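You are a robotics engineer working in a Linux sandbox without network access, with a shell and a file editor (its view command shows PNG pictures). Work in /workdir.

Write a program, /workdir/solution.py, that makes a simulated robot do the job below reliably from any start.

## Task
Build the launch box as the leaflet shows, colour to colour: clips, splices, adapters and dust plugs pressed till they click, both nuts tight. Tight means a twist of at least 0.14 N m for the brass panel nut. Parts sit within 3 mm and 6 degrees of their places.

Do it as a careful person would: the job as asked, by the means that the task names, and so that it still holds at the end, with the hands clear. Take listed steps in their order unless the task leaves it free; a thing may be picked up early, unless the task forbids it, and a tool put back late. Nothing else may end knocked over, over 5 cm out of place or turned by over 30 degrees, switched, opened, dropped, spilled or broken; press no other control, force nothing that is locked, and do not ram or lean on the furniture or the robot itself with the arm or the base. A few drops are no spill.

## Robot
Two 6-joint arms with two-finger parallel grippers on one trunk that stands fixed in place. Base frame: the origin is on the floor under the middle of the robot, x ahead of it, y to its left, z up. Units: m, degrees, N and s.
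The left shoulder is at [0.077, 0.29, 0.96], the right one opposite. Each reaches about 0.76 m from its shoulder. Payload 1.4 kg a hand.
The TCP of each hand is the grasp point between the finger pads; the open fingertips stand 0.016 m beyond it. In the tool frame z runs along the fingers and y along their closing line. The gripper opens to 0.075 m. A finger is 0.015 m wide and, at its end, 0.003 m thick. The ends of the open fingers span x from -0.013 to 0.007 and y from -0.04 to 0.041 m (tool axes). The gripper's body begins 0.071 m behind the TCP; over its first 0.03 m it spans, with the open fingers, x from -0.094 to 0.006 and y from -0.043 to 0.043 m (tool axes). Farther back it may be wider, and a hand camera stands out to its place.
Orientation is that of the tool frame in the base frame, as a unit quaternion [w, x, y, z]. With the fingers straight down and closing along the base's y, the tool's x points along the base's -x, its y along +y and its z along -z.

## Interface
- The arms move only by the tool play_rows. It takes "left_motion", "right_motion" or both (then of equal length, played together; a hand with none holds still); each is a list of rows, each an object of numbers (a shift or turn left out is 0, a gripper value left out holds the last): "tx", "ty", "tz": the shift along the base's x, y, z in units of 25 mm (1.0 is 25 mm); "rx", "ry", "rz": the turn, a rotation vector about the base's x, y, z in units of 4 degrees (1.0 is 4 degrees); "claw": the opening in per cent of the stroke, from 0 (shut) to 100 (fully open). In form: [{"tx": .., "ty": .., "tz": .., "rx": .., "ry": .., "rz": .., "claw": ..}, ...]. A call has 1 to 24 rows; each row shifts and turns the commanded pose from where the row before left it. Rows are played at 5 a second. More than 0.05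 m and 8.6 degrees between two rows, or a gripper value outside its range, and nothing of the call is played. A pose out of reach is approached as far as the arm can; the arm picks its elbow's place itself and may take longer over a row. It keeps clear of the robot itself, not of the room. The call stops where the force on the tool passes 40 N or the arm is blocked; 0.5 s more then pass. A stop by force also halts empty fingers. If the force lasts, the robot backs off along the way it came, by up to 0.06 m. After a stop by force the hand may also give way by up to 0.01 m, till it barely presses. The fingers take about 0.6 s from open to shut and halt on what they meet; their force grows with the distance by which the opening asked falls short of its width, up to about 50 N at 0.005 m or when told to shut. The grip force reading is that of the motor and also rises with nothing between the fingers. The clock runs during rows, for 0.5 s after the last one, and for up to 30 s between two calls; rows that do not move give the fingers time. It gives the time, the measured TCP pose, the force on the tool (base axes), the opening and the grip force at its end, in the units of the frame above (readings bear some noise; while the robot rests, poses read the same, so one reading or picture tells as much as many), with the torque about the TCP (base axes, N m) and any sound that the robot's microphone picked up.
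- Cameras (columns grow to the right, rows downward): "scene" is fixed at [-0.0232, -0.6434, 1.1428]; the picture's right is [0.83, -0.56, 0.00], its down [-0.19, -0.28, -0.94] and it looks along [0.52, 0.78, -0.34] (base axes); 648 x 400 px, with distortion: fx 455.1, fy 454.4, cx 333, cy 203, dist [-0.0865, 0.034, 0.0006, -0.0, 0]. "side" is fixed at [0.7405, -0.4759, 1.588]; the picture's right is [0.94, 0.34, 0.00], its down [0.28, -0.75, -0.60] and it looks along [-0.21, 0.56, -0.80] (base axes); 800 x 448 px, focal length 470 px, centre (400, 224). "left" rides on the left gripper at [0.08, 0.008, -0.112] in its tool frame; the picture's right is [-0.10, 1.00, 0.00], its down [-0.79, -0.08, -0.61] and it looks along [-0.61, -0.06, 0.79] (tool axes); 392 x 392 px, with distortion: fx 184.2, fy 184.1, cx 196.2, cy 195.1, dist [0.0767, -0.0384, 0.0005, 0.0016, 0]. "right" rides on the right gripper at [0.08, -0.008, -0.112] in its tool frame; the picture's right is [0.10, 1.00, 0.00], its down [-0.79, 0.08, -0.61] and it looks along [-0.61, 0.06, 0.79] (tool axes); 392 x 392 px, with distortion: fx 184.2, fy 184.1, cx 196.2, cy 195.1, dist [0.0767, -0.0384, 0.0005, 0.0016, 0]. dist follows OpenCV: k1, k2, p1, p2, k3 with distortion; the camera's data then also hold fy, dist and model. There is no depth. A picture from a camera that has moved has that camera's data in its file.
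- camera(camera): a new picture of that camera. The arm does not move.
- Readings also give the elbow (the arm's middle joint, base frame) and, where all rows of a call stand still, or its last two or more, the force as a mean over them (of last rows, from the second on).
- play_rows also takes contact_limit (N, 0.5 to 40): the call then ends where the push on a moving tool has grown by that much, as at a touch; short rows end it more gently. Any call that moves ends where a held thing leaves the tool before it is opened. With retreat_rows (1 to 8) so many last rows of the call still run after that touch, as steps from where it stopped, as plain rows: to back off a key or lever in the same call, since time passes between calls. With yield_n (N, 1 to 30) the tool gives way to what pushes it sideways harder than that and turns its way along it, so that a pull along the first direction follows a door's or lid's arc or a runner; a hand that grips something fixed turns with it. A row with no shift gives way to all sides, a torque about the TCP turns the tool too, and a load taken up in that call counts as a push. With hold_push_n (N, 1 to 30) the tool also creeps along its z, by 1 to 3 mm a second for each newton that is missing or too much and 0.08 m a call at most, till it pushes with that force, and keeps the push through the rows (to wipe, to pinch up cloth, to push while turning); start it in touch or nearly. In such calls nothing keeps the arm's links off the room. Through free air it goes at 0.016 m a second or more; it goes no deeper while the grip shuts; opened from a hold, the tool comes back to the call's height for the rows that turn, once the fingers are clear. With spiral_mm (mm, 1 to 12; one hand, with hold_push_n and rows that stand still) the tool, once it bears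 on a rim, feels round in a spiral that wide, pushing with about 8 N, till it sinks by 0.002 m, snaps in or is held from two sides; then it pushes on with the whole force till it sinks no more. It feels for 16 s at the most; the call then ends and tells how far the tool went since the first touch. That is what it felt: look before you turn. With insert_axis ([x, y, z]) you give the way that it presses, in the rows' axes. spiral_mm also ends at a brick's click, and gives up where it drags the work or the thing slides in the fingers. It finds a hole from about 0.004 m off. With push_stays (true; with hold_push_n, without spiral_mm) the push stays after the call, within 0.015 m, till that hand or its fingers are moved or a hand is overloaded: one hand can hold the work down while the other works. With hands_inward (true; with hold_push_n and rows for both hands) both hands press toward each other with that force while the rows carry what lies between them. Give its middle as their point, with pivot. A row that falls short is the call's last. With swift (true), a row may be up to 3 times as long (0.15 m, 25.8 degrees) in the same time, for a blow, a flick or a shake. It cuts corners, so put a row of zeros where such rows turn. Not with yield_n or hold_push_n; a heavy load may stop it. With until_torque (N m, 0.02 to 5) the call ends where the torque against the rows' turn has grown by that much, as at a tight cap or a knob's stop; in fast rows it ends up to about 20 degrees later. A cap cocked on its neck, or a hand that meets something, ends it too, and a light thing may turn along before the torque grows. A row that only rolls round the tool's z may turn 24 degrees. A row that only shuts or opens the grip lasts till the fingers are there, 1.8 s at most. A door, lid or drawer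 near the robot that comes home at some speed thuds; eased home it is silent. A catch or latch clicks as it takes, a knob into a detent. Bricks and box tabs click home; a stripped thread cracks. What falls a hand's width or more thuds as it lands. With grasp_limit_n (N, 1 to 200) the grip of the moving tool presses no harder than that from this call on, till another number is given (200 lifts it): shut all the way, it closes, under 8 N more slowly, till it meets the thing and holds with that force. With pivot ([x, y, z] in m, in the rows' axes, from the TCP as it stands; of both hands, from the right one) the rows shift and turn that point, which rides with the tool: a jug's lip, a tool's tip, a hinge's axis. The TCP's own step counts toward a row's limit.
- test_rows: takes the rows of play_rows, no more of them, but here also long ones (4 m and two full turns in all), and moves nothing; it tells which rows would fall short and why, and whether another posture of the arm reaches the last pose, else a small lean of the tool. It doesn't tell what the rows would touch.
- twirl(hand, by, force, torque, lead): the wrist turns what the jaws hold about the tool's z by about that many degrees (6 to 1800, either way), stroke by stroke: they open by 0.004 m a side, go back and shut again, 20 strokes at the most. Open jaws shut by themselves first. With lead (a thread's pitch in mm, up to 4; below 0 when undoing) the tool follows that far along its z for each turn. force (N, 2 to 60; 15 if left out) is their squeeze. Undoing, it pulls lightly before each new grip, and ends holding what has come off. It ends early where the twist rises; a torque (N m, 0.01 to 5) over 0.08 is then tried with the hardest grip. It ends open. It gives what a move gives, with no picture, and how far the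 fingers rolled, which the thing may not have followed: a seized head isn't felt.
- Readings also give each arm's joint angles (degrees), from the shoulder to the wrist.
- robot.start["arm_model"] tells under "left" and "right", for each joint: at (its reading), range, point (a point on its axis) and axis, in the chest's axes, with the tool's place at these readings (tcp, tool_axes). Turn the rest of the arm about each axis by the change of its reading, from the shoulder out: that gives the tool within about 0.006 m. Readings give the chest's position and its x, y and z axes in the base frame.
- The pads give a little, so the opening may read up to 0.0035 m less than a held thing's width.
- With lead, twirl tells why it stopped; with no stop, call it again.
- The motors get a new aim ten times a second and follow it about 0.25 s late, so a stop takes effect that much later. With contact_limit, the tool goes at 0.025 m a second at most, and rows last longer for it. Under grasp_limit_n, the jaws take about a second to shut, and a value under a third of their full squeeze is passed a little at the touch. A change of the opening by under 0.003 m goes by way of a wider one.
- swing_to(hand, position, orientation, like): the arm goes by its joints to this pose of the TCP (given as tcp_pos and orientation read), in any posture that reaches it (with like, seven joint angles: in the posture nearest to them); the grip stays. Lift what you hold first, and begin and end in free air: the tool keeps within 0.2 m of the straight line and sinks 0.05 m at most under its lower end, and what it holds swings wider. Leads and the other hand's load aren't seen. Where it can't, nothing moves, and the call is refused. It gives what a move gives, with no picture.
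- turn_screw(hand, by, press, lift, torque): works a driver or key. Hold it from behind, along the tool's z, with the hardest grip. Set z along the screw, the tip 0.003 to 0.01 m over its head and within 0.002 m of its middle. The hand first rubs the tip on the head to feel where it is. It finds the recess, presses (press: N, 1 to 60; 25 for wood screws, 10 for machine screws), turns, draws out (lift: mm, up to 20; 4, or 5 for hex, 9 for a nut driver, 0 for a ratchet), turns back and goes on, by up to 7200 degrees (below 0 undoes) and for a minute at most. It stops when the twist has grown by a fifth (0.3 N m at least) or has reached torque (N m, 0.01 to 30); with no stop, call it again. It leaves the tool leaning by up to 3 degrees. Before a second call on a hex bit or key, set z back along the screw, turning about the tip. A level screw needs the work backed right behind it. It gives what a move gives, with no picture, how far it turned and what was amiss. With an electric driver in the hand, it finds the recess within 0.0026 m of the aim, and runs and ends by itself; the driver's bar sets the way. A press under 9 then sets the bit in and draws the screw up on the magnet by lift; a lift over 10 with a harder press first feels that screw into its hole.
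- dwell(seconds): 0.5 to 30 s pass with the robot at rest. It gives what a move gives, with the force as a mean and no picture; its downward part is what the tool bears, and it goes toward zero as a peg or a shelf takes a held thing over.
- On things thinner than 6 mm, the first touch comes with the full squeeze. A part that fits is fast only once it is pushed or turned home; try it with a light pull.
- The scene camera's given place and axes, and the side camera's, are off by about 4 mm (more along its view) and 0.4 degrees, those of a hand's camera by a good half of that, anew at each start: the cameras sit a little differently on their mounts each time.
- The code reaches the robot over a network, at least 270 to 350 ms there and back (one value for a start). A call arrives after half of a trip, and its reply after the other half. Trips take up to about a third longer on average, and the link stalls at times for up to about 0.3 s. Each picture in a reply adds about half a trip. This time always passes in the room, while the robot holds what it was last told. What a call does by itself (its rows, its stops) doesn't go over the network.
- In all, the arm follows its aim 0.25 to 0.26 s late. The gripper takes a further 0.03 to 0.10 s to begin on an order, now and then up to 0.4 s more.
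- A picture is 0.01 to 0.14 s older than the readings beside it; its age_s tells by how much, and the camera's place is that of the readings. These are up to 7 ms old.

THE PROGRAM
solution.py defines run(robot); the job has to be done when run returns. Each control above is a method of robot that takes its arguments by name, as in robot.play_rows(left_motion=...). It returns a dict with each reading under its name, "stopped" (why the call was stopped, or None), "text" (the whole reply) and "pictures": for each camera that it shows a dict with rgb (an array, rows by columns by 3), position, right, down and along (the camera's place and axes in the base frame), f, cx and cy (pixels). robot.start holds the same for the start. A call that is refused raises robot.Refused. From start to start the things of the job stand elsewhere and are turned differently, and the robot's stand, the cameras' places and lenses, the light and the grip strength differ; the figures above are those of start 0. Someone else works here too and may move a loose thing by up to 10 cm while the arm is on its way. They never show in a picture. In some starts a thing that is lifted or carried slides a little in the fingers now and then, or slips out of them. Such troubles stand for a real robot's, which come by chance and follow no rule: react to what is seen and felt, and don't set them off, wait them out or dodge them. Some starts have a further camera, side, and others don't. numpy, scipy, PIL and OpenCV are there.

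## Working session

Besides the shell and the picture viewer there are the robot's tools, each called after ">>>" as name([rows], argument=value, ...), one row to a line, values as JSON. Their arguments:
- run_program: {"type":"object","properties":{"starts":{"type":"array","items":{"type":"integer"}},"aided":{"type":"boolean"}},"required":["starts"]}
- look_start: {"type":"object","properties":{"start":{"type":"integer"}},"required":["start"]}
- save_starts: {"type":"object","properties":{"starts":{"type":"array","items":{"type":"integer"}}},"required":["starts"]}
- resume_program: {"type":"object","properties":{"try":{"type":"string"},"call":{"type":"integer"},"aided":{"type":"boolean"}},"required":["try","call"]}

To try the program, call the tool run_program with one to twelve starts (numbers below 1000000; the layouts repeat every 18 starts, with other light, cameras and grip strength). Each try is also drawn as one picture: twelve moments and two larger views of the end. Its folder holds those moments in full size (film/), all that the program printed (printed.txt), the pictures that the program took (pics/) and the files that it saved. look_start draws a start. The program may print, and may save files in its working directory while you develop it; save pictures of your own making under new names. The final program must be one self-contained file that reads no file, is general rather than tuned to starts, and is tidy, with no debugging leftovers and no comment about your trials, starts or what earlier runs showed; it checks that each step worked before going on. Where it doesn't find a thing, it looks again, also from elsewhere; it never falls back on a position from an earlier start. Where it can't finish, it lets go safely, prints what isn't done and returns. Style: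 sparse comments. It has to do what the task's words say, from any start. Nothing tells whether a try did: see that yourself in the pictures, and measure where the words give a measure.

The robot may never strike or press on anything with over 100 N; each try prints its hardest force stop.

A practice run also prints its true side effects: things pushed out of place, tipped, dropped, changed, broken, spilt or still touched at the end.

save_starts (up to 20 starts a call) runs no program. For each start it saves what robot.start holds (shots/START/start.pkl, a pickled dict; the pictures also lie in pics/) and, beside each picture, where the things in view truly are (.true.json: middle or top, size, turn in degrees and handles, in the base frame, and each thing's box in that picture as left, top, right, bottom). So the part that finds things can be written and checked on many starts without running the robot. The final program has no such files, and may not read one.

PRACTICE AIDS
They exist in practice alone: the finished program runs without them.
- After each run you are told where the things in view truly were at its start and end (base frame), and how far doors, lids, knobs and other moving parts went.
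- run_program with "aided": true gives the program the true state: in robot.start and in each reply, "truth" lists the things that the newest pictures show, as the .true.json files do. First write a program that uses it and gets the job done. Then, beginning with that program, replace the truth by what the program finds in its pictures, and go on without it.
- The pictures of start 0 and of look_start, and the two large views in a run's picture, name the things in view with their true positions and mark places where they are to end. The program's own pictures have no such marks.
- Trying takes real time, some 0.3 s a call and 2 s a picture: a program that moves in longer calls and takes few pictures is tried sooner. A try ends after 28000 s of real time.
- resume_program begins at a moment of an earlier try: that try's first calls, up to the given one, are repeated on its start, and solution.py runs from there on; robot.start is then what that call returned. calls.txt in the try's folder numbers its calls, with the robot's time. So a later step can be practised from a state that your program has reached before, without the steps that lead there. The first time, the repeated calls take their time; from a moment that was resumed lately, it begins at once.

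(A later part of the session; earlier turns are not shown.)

View /workdir/tmp/a.png

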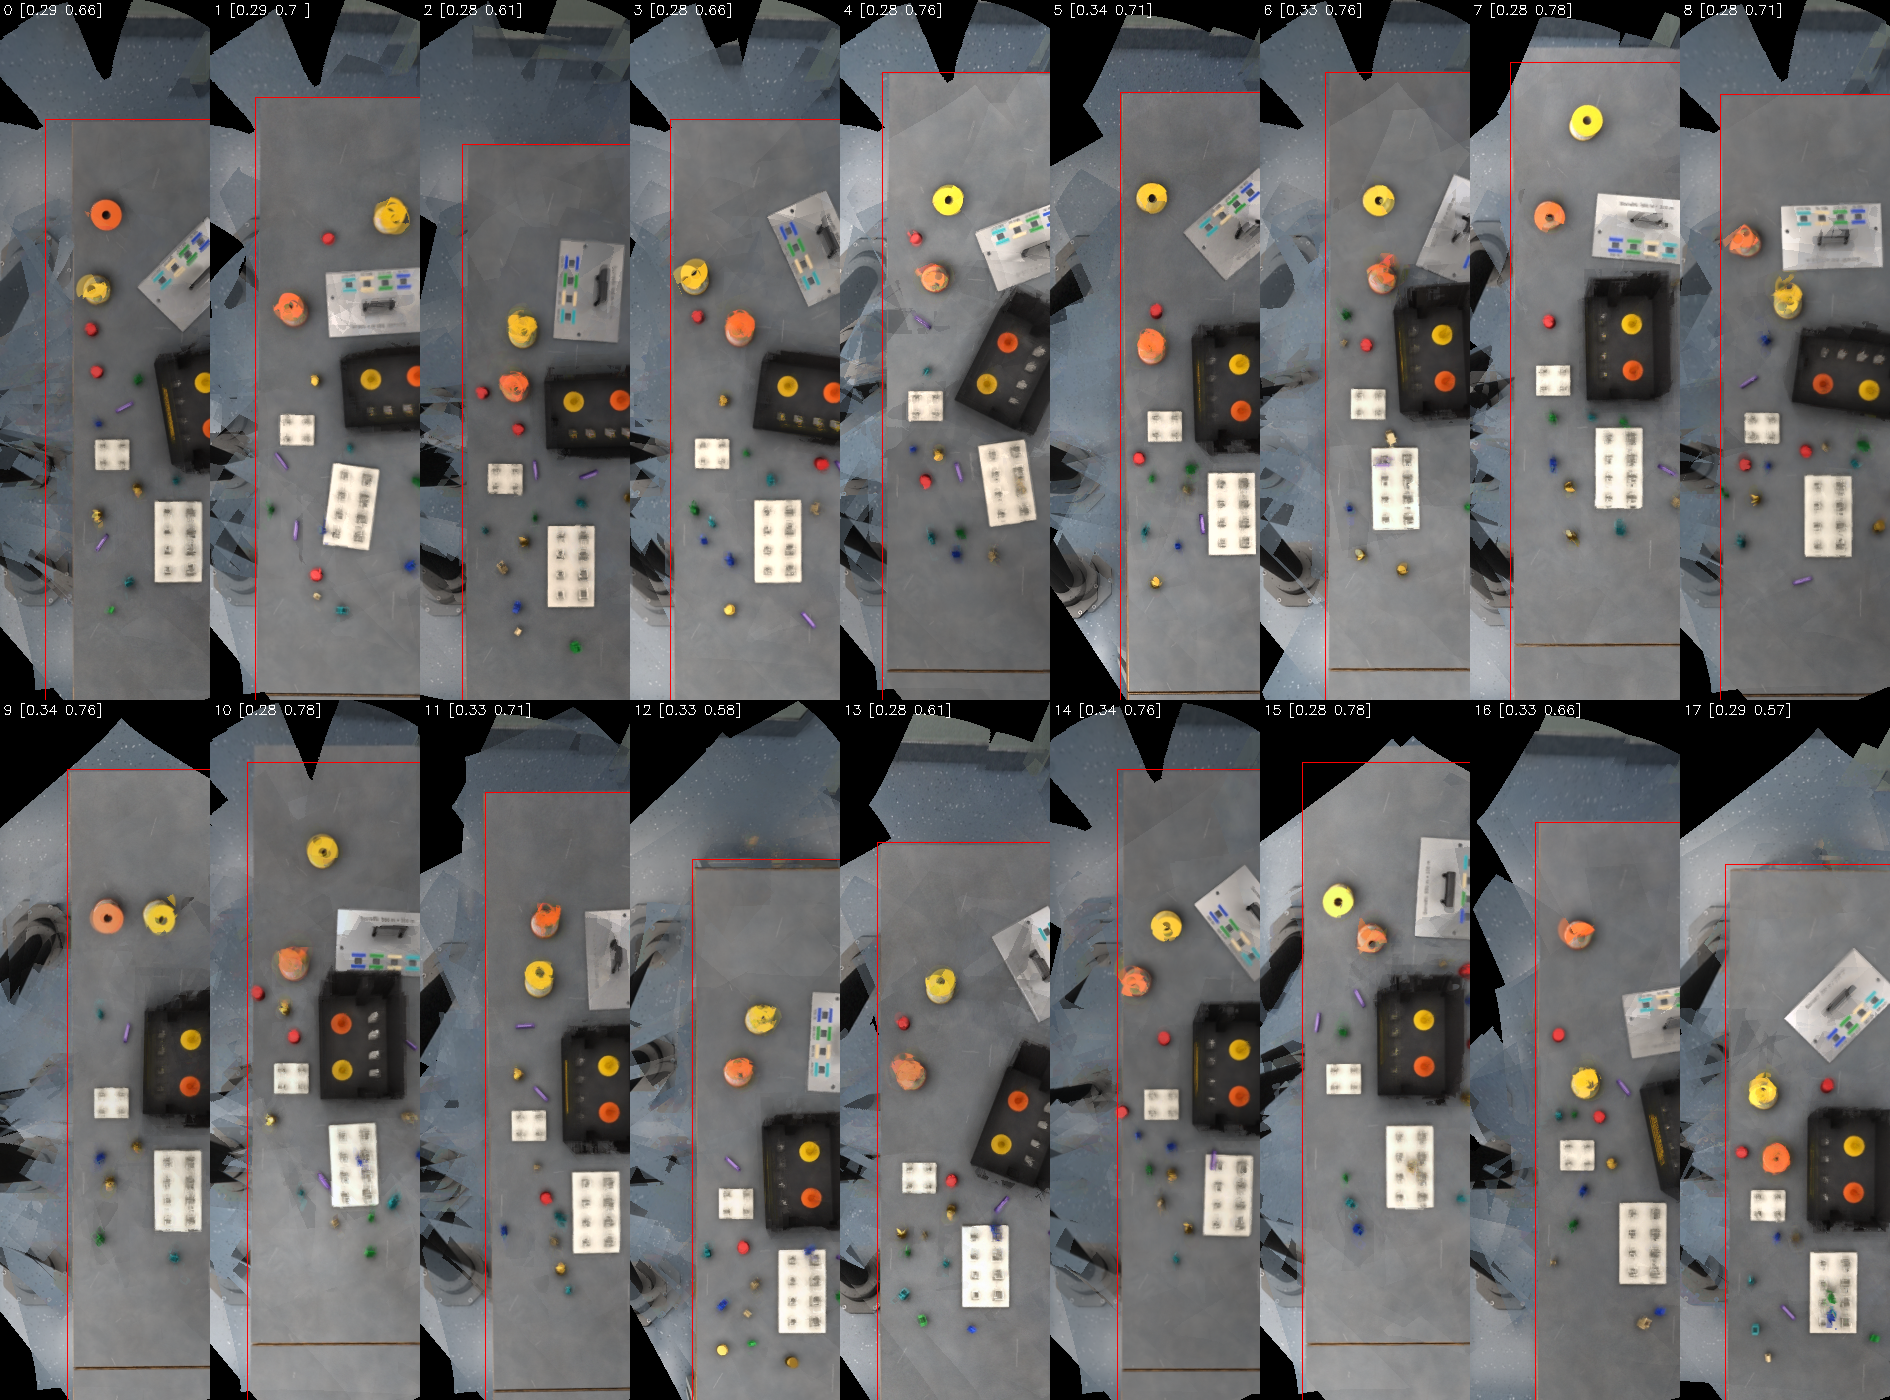

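```bash
cd /workdir; wc -l src/*.py tmp/w.py tmp/dev.py; cat src/a_geom.py src/b_vision.py
```

```text
   188 src/a_geom.py
   457 src/b_vision.py
   355 src/c_arm.py
   381 src/d_world.py
   326 src/e_plan.py
   543 src/g_job.py
    85 tmp/w.py
    26 tmp/dev.py
  2361 total
"""Builds the launch box: spools, hub clips, splices, panel, nuts, adapters, dust plugs.

The arms calibrate themselves on the case, bring it within upright reach and then fit each part
with an upright hand, aimed by what the hand camera sees of both the part and its seat.
"""
import itertools
from collections import namedtuple

import cv2
import numpy as np
from scipy.spatial import ConvexHull
from scipy.spatial.transform import Rotation

rad = np.radians
norm = np.linalg.norm
MM = 1e-3
UP = np.array([0.0, 0.0, 1.0])
TABLE = 0.74
SIGN = {'left': -1, 'right': 1}


# ---------------------------------------------------------------- geometry

def rot_x(a):
    c, s = np.cos(a), np.sin(a)
    return np.array([[1, 0, 0], [0, c, -s], [0, s, c]])


def rot_y(a):
    c, s = np.cos(a), np.sin(a)
    return np.array([[c, 0, s], [0, 1, 0], [-s, 0, c]])


def rot_z(a):
    c, s = np.cos(a), np.sin(a)
    return np.array([[c, -s, 0], [s, c, 0], [0, 0, 1]])


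def rot(v):
    return cv2.Rodrigues(np.array(v, float))[0]


def rotvec(R):
    return Rotation.from_matrix(R).as_rotvec()


def unit(v):
    return v / (norm(v, axis=-1, keepdims=True) + 1e-12)


def wrap(a, period=2 * np.pi):
    return (a + period / 2) % period - period / 2


def pose(R=None, p=(0, 0, 0)):
    T = np.eye(4)
    T[:3, 3] = p
    if R is not None:
        T[:3, :3] = R
    return T


def flat(x, y, yaw, z=TABLE):
    return pose(rot_z(yaw), (x, y, z))


def inv(T):
    return pose(T[:3, :3].T, -T[:3, :3].T @ T[:3, 3])


def apply(T, X):
    return np.asarray(X) @ T[:3, :3].T + T[:3, 3]


def twist(v):
    return pose(rot(v[3:]), v[:3])


def untwist(T):
    return np.r_[T[:3, 3], rotvec(T[:3, :3])]


def shifted(T, d):
    return pose(T[:3, :3], T[:3, 3] + d)


def turned(T, v, about):
    """T turned by the rotation vector v about a point, both in T's parent frame."""
    return pose(rot(v) @ T[:3, :3], about + rot(v) @ (T[:3, 3] - about))


def yaw_of(T):
    return np.arctan2(T[1, 0], T[0, 0])


def bearing(v):
    return np.arctan2(v[1], v[0])


def tilt_of(T):
    return np.arccos(np.clip(T[2, 2], -1, 1))


def aligning(a, b):
    """The least rotation vector that takes direction a to b."""
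    c = np.cross(a, b)
    return unit(c) * np.arctan2(norm(c), np.dot(a, b))


def jacobian(f, x, step):
    y = f(x)
    return y, np.column_stack([(f(x + e * step) - y) / step for e in np.eye(len(x))])


# ---------------------------------------------------------------- kinematics

TOOL = np.array([0.044, 0.0, 0.1663])
UPPER, FORE, FORE_RISE, WRIST = 0.264, 0.245, 0.06, 0.0739
Q_LOW, Q_HIGH = rad([-110, -40, 19, -88, -88, -118]), rad([110, 118, 170, 88, 88, 118])


def shoulder(side):
    return np.array([0.06, -0.3 * SIGN[side], 0.96])


def chain(side, q):
    """Points on the joint axes, the axes, and the tool's pose."""
    A = rot_z(q[0])
    p0 = shoulder(side)
    p1 = p0 + 0.02 * A[:, 0]
    p2 = p1 + A @ rot_y(q[1]) @ [0, 0, UPPER]
    p3 = p2 + A @ rot_y(q[1] + q[2]) @ [-FORE_RISE, 0, FORE]
    L = A @ rot_y(q[1] + q[2] + q[3])
    p4 = p3 + WRIST * L[:, 2]
    R = L @ rot_x(q[4]) @ rot_z(q[5])
    axes = np.array([UP, A[:, 1], A[:, 1], A[:, 1], L[:, 0], R[:, 2]])
    return np.array([p0, p1, p2, p3, p4, p4]), axes, pose(R, p4 + R @ TOOL)


def forward(side, q):
    return chain(side, q)[2]


def inverse(side, T):
    R = T[:3, :3]
    w = T[:3, 3] - R @ TOOL - shoulder(side)
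    q1 = np.arctan2(w[1], w[0])
    M = rot_z(-q1) @ R
    q5 = -np.arcsin(np.clip(M[1, 2], -1, 1))
    pitch = np.arctan2(M[0, 2], M[2, 2]) % (2 * np.pi)
    q6 = yaw_of((rot_y(pitch) @ rot_x(q5)).T @ M)
    r = np.hypot(w[0], w[1]) - 0.02 - WRIST * np.sin(pitch)
    u = w[2] - WRIST * np.cos(pitch)
    fore = np.hypot(FORE, FORE_RISE)
    c = (r * r + u * u - UPPER ** 2 - fore ** 2) / (2 * UPPER * fore)
    if abs(c) > 1:
        return None
    bend = np.arccos(c)
    q2 = np.arctan2(r, u) - np.arctan2(fore * np.sin(bend), UPPER + fore * c)
    q3 = bend + np.arctan2(FORE_RISE, FORE)
    return np.array([q1, q2, q3, pitch - q2 - q3, q5, q6])


def slack(q):
    """Degrees to the nearest joint limit."""
    return -90.0 if q is None else np.degrees(min((q - Q_LOW).min(), (Q_HIGH - q).min()))


def tool_jacobian(side, q):
    points, axes, T = chain(side, q)
    return np.vstack([np.cross(axes, T[:3, 3] - points).T, axes.T])


def gravity(side, q):
    """Rough torque of the arm's weight on each joint."""
    p, axes, T = chain(side, q)
    centres = np.array([p[0], (p[1] + p[2]) / 2, (p[2] + p[3]) / 2, (p[3] + p[4]) / 2,
                        p[4] + 0.03 * T[:3, 2], p[4] + 0.085 * T[:3, 2]])
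    mass = np.array([0, 1.47, 0.98, 0.47, 0.4, 0.7])
    arm = np.cumsum((mass[:, None] * centres)[::-1], 0)[::-1] - np.cumsum(mass[::-1])[::-1, None] * p
    return 9.81 * (axes[:, 1] * arm[:, 0] - axes[:, 0] * arm[:, 1])


def downward(yaw, pitch=0.0):
    """Fingers down, camera behind them as seen along yaw; pitch swings the fingertips ahead."""
    return rot_z(yaw) @ rot_y(-pitch) @ np.diag([-1.0, 1.0, -1.0])


# ---------------------------------------------------------------- models (sizes in mm)

def box(x, y, z0, z1, dx, dy, colour=''):
    return False, np.array([x, y, (z0 + z1) / 2]) * MM, np.array([dx, dy, z1 - z0]) * MM / 2, colour


def disc(x, y, z0, z1, d, colour=''):
    return (True,) + box(x, y, z0, z1, d, d, colour)[1:]


RGB = dict(table=(95, 98, 104), black=(35, 35, 37), alu=(185, 185, 188), white=(190, 188, 182),
           steel=(150, 150, 155), hole=(60, 60, 64), yellow=(215, 165, 20), orange=(215, 80, 25),
           red=(180, 35, 35), purple=(120, 80, 170), brass=(170, 130, 40),
           blue=(30, 55, 185), green=(40, 130, 55), beige=(200, 170, 115), teal=(45, 155, 165))
HUBS = {'yellow': (-46, 24), 'orange': (46, 24)}
CRADLES = ((-36, -36), (36, -36))
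STUDS = ((-88, -14), (88, -14))
PORTS = {'blue': (-54, -38), 'green': (-18, -38), 'beige': (18, -38), 'teal': (54, -38)}
RIM, LEDGE, STUD_TOP, PIN_TOP, PLATE = 54.5, 50.0, 58.0, 38.3, 2.0


def case_solids():
    s = [box(0, 0, 0, 3, 206, 136, 'black'), box(0, -68, 16.5, 39.4, 110.6, 0.05, 'yellow')]
    for e in (-1, 1):
        s += [box(0, e * 66.5, 0, RIM, 206, 3, 'black'), box(e * 101.5, 0, 0, RIM, 3, 136, 'black')]
    for colour, (x, y) in HUBS.items():
        s += [disc(x, y, 3, 3.3, 40.3, colour), disc(x, y, 3, 27.2, 14.4, colour), disc(x, y, 3, PIN_TOP, 5, 'steel')]
    for x, y in STUDS:
        s += [box(np.sign(x) * 90, y, 0, LEDGE, 20, 20, 'black'), disc(x, y, LEDGE, STUD_TOP, 5, 'steel')]
    for (x0, y), e in itertools.product(CRADLES, (-1, 1)):
        x = x0 + 16.7 * e
        for bx, by, top, dx, dy in ((x, y, 14.2, 11.7, 13.3), (x + 4.6 * e, y, 18.1, 2.5, 13.3),
                                    (x, y - 5.45, 19.5, 11.7, 2.5), (x, y + 5.45, 19.5, 11.7, 2.5)):
            s += [box(bx, by, 3, top, dx, dy, 'black'), box(bx, by, top, top + 0.02, dx, dy, 'white')]
    return s


def panel_solids():
    top, paint = PLATE, PLATE + 0.02
    s = [box(0, 0, 0, top, 198, 128, 'alu'), box(0, 14, 20, 26.5, 65, 13.3, 'black')]
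    for colour, (x, y) in PORTS.items():
        s += [box(x, y, top, paint, 14, 11.6, 'hole')]
        s += [box(x, y + 11 * e, top, paint, 28, 6, colour) for e in (-1, 1)]
    for x, y in STUDS:
        s += [disc(x, y, top, paint, 7.2, 'hole'), disc(np.sign(x) * 26, 14, top, 20, 7.6, 'black')]
    return s


def raised(solids, dz):
    return [(r, c + UP * dz * MM, h, k) for r, c, h, k in solids]


def rings(solid, n=20):
    """The lower and the upper outline of a solid."""
    is_round, c, h, _ = solid
    a = np.linspace(0, 2 * np.pi, n, endpoint=False)
    ring = np.c_[np.cos(a), np.sin(a), 0 * a] * 1.008 if is_round else [[1, -1, 0], [1, 1, 0], [-1, 1, 0], [-1, -1, 0]]
    return c + ring * h - h[2] * UP, c + ring * h + h[2] * UP


# Slabs from the foot up; 'dark' and 'light' mark a hole's mouth and the splice's cap.
SHAPES = {
    'spool': [disc(0, 0, 0, 2, 56), disc(0, 0, 2, 24, 50, 'none'), disc(0, 0, 24, 26, 56),
              disc(0, 0, 26, 26.02, 16, 'none')],
    'clip': [disc(0, 0, 0, 10.4, 23.7), disc(0, 0, 10.4, 11.7, 21.9), disc(0, 0, 0, 0.02, 5.2, 'dark')],
    'splice': [box(0, 0, 0, 4.7, 37.8, 6.1), box(0, 0, 4.7, 6.5, 30, 5.2, 'light')],
    'nut': [disc(0, 0, 0, 1.3, 15.5), disc(0, 0, 1.3, 7, 11), disc(0, 0, 7, 16.5, 21.2), disc(0, 0, 16.5, 17.7, 18.5)],
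    'adapter': [box(0, 0, 0, 11, 13.2, 10.8), box(0, 0, 11, 13.4, 22, 10.9), box(0, 0, 13.4, 25.6, 13.1, 11.2),
                box(0, 0, 24.8, 24.82, 9, 7.2, 'dark')],
    'plug': [box(0, 0, 0, 8, 9, 7), box(0, 0, 8, 9.5, 13, 10.7), box(0, 0, 9.5, 20.3, 11.3, 5.7)],
}


class Solids:
    """Upright boxes and cylinders in one frame."""

    def __init__(self, solids):
        self.solids = solids
        self.round = np.array([s[0] for s in solids])
        self.lathed = self.round[0]
        self.mid = np.array([s[1] for s in solids])
        self.half = np.array([s[2] for s in solids])
        X = np.vstack([np.vstack(rings(s)) for s in solids])
        self.hull = X[ConvexHull(X).vertices]
        self.size = np.ptp(self.hull, axis=0)
        self.middle = UP * self.hull[:, 2].max() / 2
        self.radius = norm(self.hull - self.middle, axis=1).max()

    def distances(self, X):
        """Signed distance of each point from the nearest solid."""
        d = abs(X[:, None] - self.mid) - self.half
        d[:, self.round, :2] = (norm(X[:, None, :2] - self.mid[self.round, :2], axis=2)
                                - self.half[self.round, 0])[..., None] * [1, 0] - [0, 1]
        return (norm(np.maximum(d, 0), axis=2) + np.minimum(d.max(2), 0)).min(1)

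    def cast(self, eye, rays):
        """Distance to and index of the first solid on each ray (-1: none)."""
        rel = self.mid - eye
        i, k = np.nonzero((rel ** 2).sum(1) - (rays @ rel.T) ** 2 < (self.half ** 2).sum(1))
        d, c, h = np.where(abs(rays[i]) < 1e-9, 1e-9, rays[i]), rel[k], self.half[k]
        near, far = (c - np.sign(d) * h) / d, (c + np.sign(d) * h) / d
        r = self.round[k]
        a, b = (d[r, :2] ** 2).sum(1), (d[r, :2] * c[r, :2]).sum(1)
        q = b * b - a * ((c[r, :2] ** 2).sum(1) - h[r, 0] ** 2)
        root = np.sqrt(np.maximum(q, 0))
        near[r, :2] = np.where(q > 0, (b - root) / a, np.inf)[:, None]
        far[r, :2] = ((b + root) / a)[:, None]
        t = near.max(1)
        hit = np.flatnonzero((t < far.min(1)) & (t > 0))
        hit = hit[np.argsort(-t[hit])]
        dist, index = np.full(len(rays), np.inf), np.full(len(rays), -1)
        dist[i[hit]], index[i[hit]] = t[hit], k[hit]
        return dist, index


class Model(Solids):
    """Case or panel, for edge fitting. The others give no edges but may hide some or lie behind them."""

    def __init__(self, solids, others=()):
        super().__init__([*solids, *others])
        self.own = solids
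        self.rgb = np.array([RGB[s[3]] for s in self.solids] + [RGB['table']], float)
        self.paint = [s for s in solids if s[3] in CLASS]
        self.fixed = self.fixed_edges()

    @staticmethod
    def along(a, b):
        n = int(np.clip(norm(b - a) / 0.0025, 2, 30))
        return np.c_[a + (b - a) * (np.arange(n)[:, None] + 1) / (n + 1), np.tile(unit(b - a), (n, 1))]

    def fixed_edges(self):
        out = []
        for is_round, c, h, _ in self.own:
            ends = [(1,) if v < 1e-4 else (-1, 1) for v in h]
            if is_round:
                a = np.linspace(0, 2 * np.pi, int(np.clip(2500 * h[0], 10, 40)), endpoint=False)
                ring = np.c_[np.cos(a), np.sin(a), 0 * a]
                out += [np.c_[c + h[0] * ring + e * h[2] * UP, np.cross(UP, ring)] for e in ends[2]]
                continue
            for i in np.flatnonzero(h >= MM):
                j, k = (i + 1) % 3, (i + 2) % 3
                E = np.diag(h)
                for m in (c + a * E[j] + b * E[k] for a in ends[j] for b in ends[k]):
                    out.append(self.along(m - E[i], m + E[i]))
        return np.vstack(out)

    def edges(self, eye):
        """Points on the edges with their tangents."""
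        out = [self.fixed]
        for is_round, c, h, _ in self.own:
            e = (eye - c)[:2]
            if is_round and h[2] > MM and norm(e) > h[0]:
                for a in np.arctan2(e[1], e[0]) + np.array([-1, 1]) * np.arccos(h[0] / norm(e)):
                    m = c + h[0] * np.array([np.cos(a), np.sin(a), 0])
                    out.append(self.along(m - h[2] * UP, m + h[2] * UP))
        out = np.vstack(out)
        return out[:, :3], out[:, 3:]


# ---------------------------------------------------------------- pictures

RED, ORANGE, WARM, GREEN, TEAL, BLUE, PURPLE = range(1, 8)
# Hue range in degrees and least saturation of each class; brass, beige and yellow share one.
HUES = {RED: (-20, 9, 0.4), ORANGE: (9, 29, 0.45), WARM: (29, 66, 0.2), GREEN: (100, 150, 0.3),
        TEAL: (165, 205, 0.3), BLUE: (215, 250, 0.5), PURPLE: (255, 295, 0.2)}
CLASS = dict(red=RED, orange=ORANGE, yellow=WARM, brass=WARM, beige=WARM, green=GREEN, teal=TEAL,
             blue=BLUE, purple=PURPLE)


def grown(mask, n):
    return cv2.dilate(np.uint8(mask), np.ones((2 * n + 1, 2 * n + 1), np.uint8)) > 0


def hue_saturation(rgb):
    a, b = rgb @ [0.816, -0.408, -0.408], rgb @ [0, 0.707, -0.707]
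    return (np.degrees(np.arctan2(b, a)) + 40) % 360 - 40, np.hypot(a, b) / (rgb.mean(-1) + 6)


def classify(rgb):
    """The picture balanced on its greys, and each pixel's colour class (0: none)."""
    few = rgb[::4, ::4].reshape(-1, 3)
    grey = few[(hue_saturation(few)[1] < 0.16) & (abs(few.mean(1) - 125) < 65)]
    if len(grey) > 100:
        rgb = rgb / np.median(grey / grey.mean(1, keepdims=True), axis=0)
    hue, saturation = hue_saturation(rgb)
    classes = np.zeros(hue.shape, np.uint8)
    for k, (low, high, least) in HUES.items():
        classes[(hue >= low) & (hue < high) & (saturation > least) & (saturation * rgb.mean(-1) > 12)] = k
    return rgb, classes


class Blob(namedtuple('Blob', 'hue pixels eye ray angle saturation whole')):
    """A patch of colour; angle is the solid angle that it fills."""

    def at_height(self, z):
        return self.eye + self.ray * (z - self.eye[2]) / min(self.ray[2], -1e-3)

    def miss(self, X):
        return norm(np.cross(self.ray, X - self.eye))

    def area(self, X):
        return self.angle * norm(X - self.eye) ** 2


class View:
    """One picture. T is the camera's pose; hand marks the gripper, hidden all that edge fits skip."""

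    def __init__(self, pic):
        self.rgb = np.asarray(pic['rgb'], np.float32)[..., :3]
        self.size = np.array(self.rgb.shape[1::-1])
        self.f = np.array([pic['f'], pic.get('fy') or pic['f']], float)
        self.c = np.array([pic['cx'], pic['cy']], float)
        self.k = np.zeros(5) if pic.get('dist') is None else np.array(pic['dist'], float)
        U, _, Vt = np.linalg.svd(np.column_stack([pic['right'], pic['down'], pic['along']]))
        self.T = pose(U @ Vt, pic['position'])
        self.hand = self.hidden = np.zeros(self.rgb.shape[:2], bool)
        self.balanced, self.colours = classify(self.rgb)

    def distort(self, n):
        x, y = n[..., 0], n[..., 1]
        r = np.minimum(x * x + y * y, 2.2)
        k1, k2, p1, p2, k3 = self.k
        g = 1 + r * (k1 + r * (k2 + r * k3))
        return np.stack([x * g + 2 * p1 * x * y + p2 * (r + 2 * x * x),
                         y * g + 2 * p2 * x * y + p1 * (r + 2 * y * y)], -1)

    def project(self, X):
        return self.distort(np.clip(X[..., :2] / np.maximum(X[..., 2:], 1e-3), -4, 4)) * self.f + self.c

    def pixel(self, X):
        return self.project(apply(inv(self.T), X))

    def rays(self, uv):
        d = (np.asarray(uv, float) - self.c) / self.f
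        n = d.copy()
        for _ in range(6):
            n += d - self.distort(n)
        return unit(np.concatenate([n, np.ones_like(n[..., :1])], -1))

    def shows(self, uv, margin=3):
        inside = (uv >= margin).all(-1) & (uv <= self.size - 1 - margin).all(-1)
        ij = np.int32(np.clip(uv + 0.5, 0, self.size - 1))
        return inside & ~self.hidden[ij[..., 1], ij[..., 0]]

    def sample(self, uv):
        uv = uv.astype(np.float32)
        return cv2.remap(self.rgb, uv[..., 0], uv[..., 1], cv2.INTER_CUBIC, borderMode=cv2.BORDER_REPLICATE)

    def covered(self, pieces, grow=0):
        """Mask of the convex hulls of sets of points."""
        mask, camera = np.zeros(self.hidden.shape, np.uint8), inv(self.T)
        for X in pieces:
            X = apply(camera, X)
            X = X[X[:, 2] > 0.01]
            if len(X) > 2:
                cv2.fillConvexPoly(mask, cv2.convexHull(np.int32(self.project(X) * 8)), 1, shift=3)
        return grown(mask, grow)

    def blobs(self, hue, skip=False):
        """Patches of one colour class, largest first."""
        own = (self.colours == hue) & ~(self.hand | skip)
        count, labels = cv2.connectedComponents(np.uint8(grown(own, 1)))
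        rows, columns = np.nonzero(own)
        label, beside_hand, out = labels[rows, columns], grown(self.hand, 1), []
        for k in np.flatnonzero(np.bincount(label, minlength=count) >= 10):
            uv = np.c_[columns, rows][label == k]
            ray, at = self.rays(uv.mean(0)), tuple(uv.T[::-1])
            whole = (uv > 0).all() and (uv < self.size - 1).all() and not beside_hand[at].any()
            out.append(Blob(hue, uv, self.T[:3, 3], self.T[:3, :3] @ ray, len(uv) * ray[2] ** 3 / self.f.prod(),
                            np.median(hue_saturation(self.balanced[at])[1]), whole))
        return sorted(out, key=lambda b: -b.angle)


def visible_edges(view, model, M):
    """Edge points of a model at M (in the camera's frame), with image normals and colour steps."""
    eye = inv(M)[:3, 3]
    P, T = model.edges(eye)
    X = apply(M, P)
    keep = (X[:, 2] > 0.03) & view.shows(view.project(X))
    P, T = P[keep], T[keep]
    keep = model.cast(eye, unit(P - eye))[0] > norm(P - eye, axis=1) - 0.4 * MM
    P, T = P[keep], T[keep]
    uv = view.project(apply(M, P))
    N = unit(view.project(apply(M, P + T * 1e-4)) - uv)[:, ::-1] * [-1, 1]
    beside = uv + N * np.array([-1.4, -0.3, 0.3, 1.4])[:, None, None]
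    rgb = model.rgb[model.cast(eye, view.rays(beside.reshape(-1, 2)) @ M[:3, :3])[1]].reshape(4, -1, 3)
    keep = (rgb[1] != rgb[2]).any(1) & (rgb[0] == rgb[1]).all(1) & (rgb[2] == rgb[3]).all(1)
    return P[keep], N[keep], unit(rgb[2] - rgb[1])[keep]


def match_edges(view, uv, N, step, reach):
    """The nearest strong colour step along each normal, and a weight for it."""
    s = np.arange(-reach - 0.75, reach + 0.76, 0.25)
    line = uv[:, None] + N[:, None] * s[:, None]
    side = N[:, None, ::-1] * [0.7, -0.7]
    g = np.einsum('nsc,nc->ns', sum(view.sample(line + e * side) for e in (-1, 0, 1)) / 3, step)
    g, s = g[:, 4:] - g[:, :-4], s[3:-3]
    peak = (g[:, 1:-1] >= g[:, :-2]) & (g[:, 1:-1] > g[:, 2:])
    j = (g[:, 1:-1] * peak * np.exp(-0.5 * (s / reach) ** 2)).argmax(1)
    i = np.arange(len(uv))
    a, b, c = g[i, j], g[i, j + 1], g[i, j + 2]
    good = peak[i, j] & (b > 7)
    offset = np.where(good, s[j] + 0.125 * (a - c) / np.minimum(a - 2 * b + c, -1e-6), 0)
    return uv + N * offset[:, None], good * np.clip(b / 30, 0, 1)


def fit_edges(view, model, M, reaches, spread, least):
    """Refines M. Returns it with the share of edges met and the information on its twist."""
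    start, prior = M, np.diag((0.3 / np.array(spread)) ** 2)
    for n, reach in enumerate(reaches):
        if n % 2 == 0 or n == len(reaches) - 1:
            P, N, step = visible_edges(view, model, M)
        if len(P) < 25:
            return M, 0.0, prior
        found, weight = match_edges(view, view.project(apply(M, P)), N, step, reach)
        for _ in range(3):
            r, J = jacobian(lambda v: ((view.project(apply(M @ twist(v), P)) - found) * N).sum(1), np.zeros(6), 1e-5)
            w = weight / (1 + (r / (0.15 * reach)) ** 2)
            H = J.T @ (J * w[:, None])
            M = M @ twist(-np.linalg.solve(H + prior, J.T @ (w * r) + prior @ untwist(inv(start) @ M)))
    return M, np.sum((weight > 0) & (abs(r) < 0.6)) / max(len(r), least), H + prior


# ---------------------------------------------------------------- small parts in pictures

def slab_faces(solid):
    """Faces of a slab: corner points, outward normal, and the shading channels that they feed."""
    _, c, h, mark = solid
    low, high = rings(solid)
    faces = [(high, UP), (low, -UP)]
    if h[2] > 1e-4:
        faces += [(np.array([low[i - 1], low[i], high[i], high[i - 1]]), unit((low[i - 1] + high[i]) / 2 - c))
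                  for i in range(len(low))]
    out = []
    for points, n in faces:
        feed = [0, 0, 0, 1] if mark == 'dark' else np.r_[n ** 2, 0] * (mark != 'none')
        out.append((points, n, tuple(255.0 * np.array(feed)), mark == 'light'))
    return out


class Shape(Solids):
    """A small part as a stack of slabs, drawn as coverage maps for its differently lit faces."""
    FINE = 5

    def __init__(self, slabs, matt=0.5):
        super().__init__(slabs)
        self.matt = matt
        self.light = any(s[3] == 'light' for s in slabs)
        faces = [(s[1][2], f) for s in slabs for f in slab_faces(s)]
        self.level = np.array([z for z, _ in faces])
        self.span = np.array([s[2][2] + (s[2][2] < 1e-4) * 2 * MM for s in slabs for _ in slab_faces(s)])
        self.points = np.vstack([f[0] for _, f in faces])
        self.ends = np.cumsum([0] + [len(f[0]) for _, f in faces])
        self.normals = np.array([f[1] for _, f in faces])
        self.feeds = [f[2] for _, f in faces]
        self.cap = np.array([f[3] for _, f in faces])

    def sides(self):
        """The orientations in which the part can lie on its side, with its top toward x."""
        out, a = [], rad(np.arange(50, 131))
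        for axis in range(1 if self.lathed else 2):
            height = ((self.hull - self.middle)[:, [axis, 2]] @ [np.sin(a), -np.cos(a)]).max(0)
            out += [rot_y(a[i]) @ rot_z(-axis * np.pi / 2) for i in range(12, 69) if height[i - 12:i + 13].argmin() == 12]
        return out

    def draw(self, view, M, up, corner, size):
        eye, bright = inv(M)[:3, 3], self.cap & (self.normals @ up > 0.7)
        uv = np.int32(((view.project(apply(M, self.points)) - corner + 0.5) * self.FINE - 0.5) * 16)
        canvas = np.zeros((size[1] * self.FINE, size[0] * self.FINE, 4), np.uint8)
        front = np.flatnonzero(((eye - self.points[self.ends[:-1]]) * self.normals).sum(1) > 0)
        for i in front[np.argsort((self.span - abs(self.level - eye[2]))[front], kind='stable')]:
            cv2.fillConvexPoly(canvas, uv[self.ends[i]:self.ends[i + 1]], (0, 0, 0, 255) if bright[i] else self.feeds[i], shift=4)
        return np.float32(cv2.resize(canvas, tuple(int(v) for v in size), interpolation=cv2.INTER_AREA)) / 255


class Patch:
    """The pixels round a part, reduced to how much of the part's colour each one holds."""

    def __init__(self, view, hue, centre, radius, screened, alike):
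        """The part may be covered where screened, and other things of its colour may show where alike."""
        self.view, self.camera = view, inv(view.T)
        X = apply(self.camera, centre)
        uv = view.project(X)
        reach = np.ptp(view.project(X + radius * np.r_[np.eye(3), -np.eye(3)]), axis=0) / 2 + 4
        self.corner = np.int32(np.clip(uv - reach, 0, view.size - 8))
        self.size = np.int32(np.clip(uv + reach + 1, self.corner + 8, view.size)) - self.corner
        window = np.s_[self.corner[1]:self.corner[1] + self.size[1], self.corner[0]:self.corner[0] + self.size[0]]
        rgb, classes = view.balanced[window], view.colours[window]
        own = classes == hue
        self.use = ~grown(cv2.erode(np.uint8((classes > 0) & ~own), np.ones((3, 3))), 3)
        screened, alike = screened[window], alike[window]
        own &= self.use & ~alike
        self.floor, self.ceiling = np.where(alike, 0, -9)[self.use], np.where(screened, 0, 9)[self.use]
        self.clear = ~(screened | alike)[self.use]
        self.count = int(own.sum())
        mean = rgb[own].mean(0) if self.count else np.array(RGB[next(k for k in CLASS if CLASS[k] == hue)], float)
        around = np.r_[rgb[self.use & ~grown(classes == hue, 3)], np.full((20, 3), 60.0)]
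        tint = rgb @ np.linalg.solve(around.T @ around / len(around) + 30 * np.eye(3), mean)
        light = rgb @ [0.299, 0.587, 0.114]
        self.inner = ~(grown(~own, 1) | screened)
        self.tint = tint[self.use] / (np.percentile(tint[own], 80) if self.count else np.inf)
        self.light = np.float32(light / (np.percentile(light[own], 65) if self.count else 100))

    def misfit(self, shape, T):
        """Residuals of the part at T: its outline in the blurred colour, its faces in the brightness."""
        faces = cv2.GaussianBlur(shape.draw(self.view, self.camera @ T, T[2, :3], self.corner, self.size), (3, 3), 0.45)
        cover = faces.sum(2)
        solid = cover ** 6 * self.use + 1e-6
        around = cv2.GaussianBlur(solid * self.light, (5, 5), 0.8) / cv2.GaussianBlur(solid, (5, 5), 0.8)
        lit = cover * (solid * self.light + (1 - solid) * around)
        B = cv2.GaussianBlur(np.dstack([cover, faces[..., 3], lit]), (7, 7), 1.15)[self.use]
        expect = np.array([0.9, 0, 0] if shape.light else [0.2, 0, 0.75])
        a = np.linalg.solve(B.T * self.clear @ B + 3 * np.eye(3), B.T * self.clear @ self.tint + 3 * expect)
        a *= max(1.0, 0.7 / max(a[0] + a[2], 0.1))
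        C, light = faces[self.inner], self.light[self.inner]
        expect = np.r_[0.6 + 0.45 * T[2, :3] ** 2, 1.3 if shape.light else 0.4]
        b = np.linalg.solve(C.T @ C + np.eye(4), C.T @ light + expect)
        b[3] = max(b[3], 1.5 * b[:3].mean()) if shape.light else min(b[3], 0.8 * b[:3].mean())
        return np.r_[np.clip(B @ a - self.tint, self.floor, self.ceiling), shape.matt * (C @ b - cover[self.inner] * light)]


def refine(residual, x, step, rounds=6):
    """Gauss-Newton with central differences; returns the parameters and the sum of squares."""
    r = residual(x)
    for _ in range(rounds):
        J = np.column_stack([(residual(x + e) - residual(x - e)) / 2 for e in np.diag(step)])
        d = -np.linalg.solve(J.T @ J + 1e-3 * np.eye(len(x)), J.T @ r)
        d /= max(1.0, abs(d).max() / 8)
        for gain in (1.0, 0.4):
            trial = residual(x + gain * d * step)
            if trial @ trial < r @ r:
                x, r = x + gain * d * step, trial
                break
        else:
            break
        if abs(d).max() < 0.15:
            break
    return x, float(r @ r)


SHAPE = {kind: Shape(slabs, 0.05 if kind == 'nut' else 0.4) for kind, slabs in SHAPES.items()}


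def fit_part(shape, patches, T, freedom, spread, rounds=6):
    """Fits a part's pose. Each row of freedom is a shift and a turn about its middle, with its spread."""
    middle, freedom, spread = apply(T, shape.middle), np.asarray(freedom, float), np.asarray(spread, float)

    def at(x):
        v = x @ freedom
        return shifted(turned(T, v[3:], middle), v[:3])

    def residual(x):
        return np.concatenate([p.misfit(shape, at(x)) for p in patches] + [0.3 * x / spread])

    step = np.where(norm(freedom[:, :3], axis=1) > 0, 0.35 * MM, rad(2.5))
    x, cost = refine(residual, np.zeros(len(step)), step, rounds)
    return at(x), cost / max(1, sum(p.count for p in patches))
```

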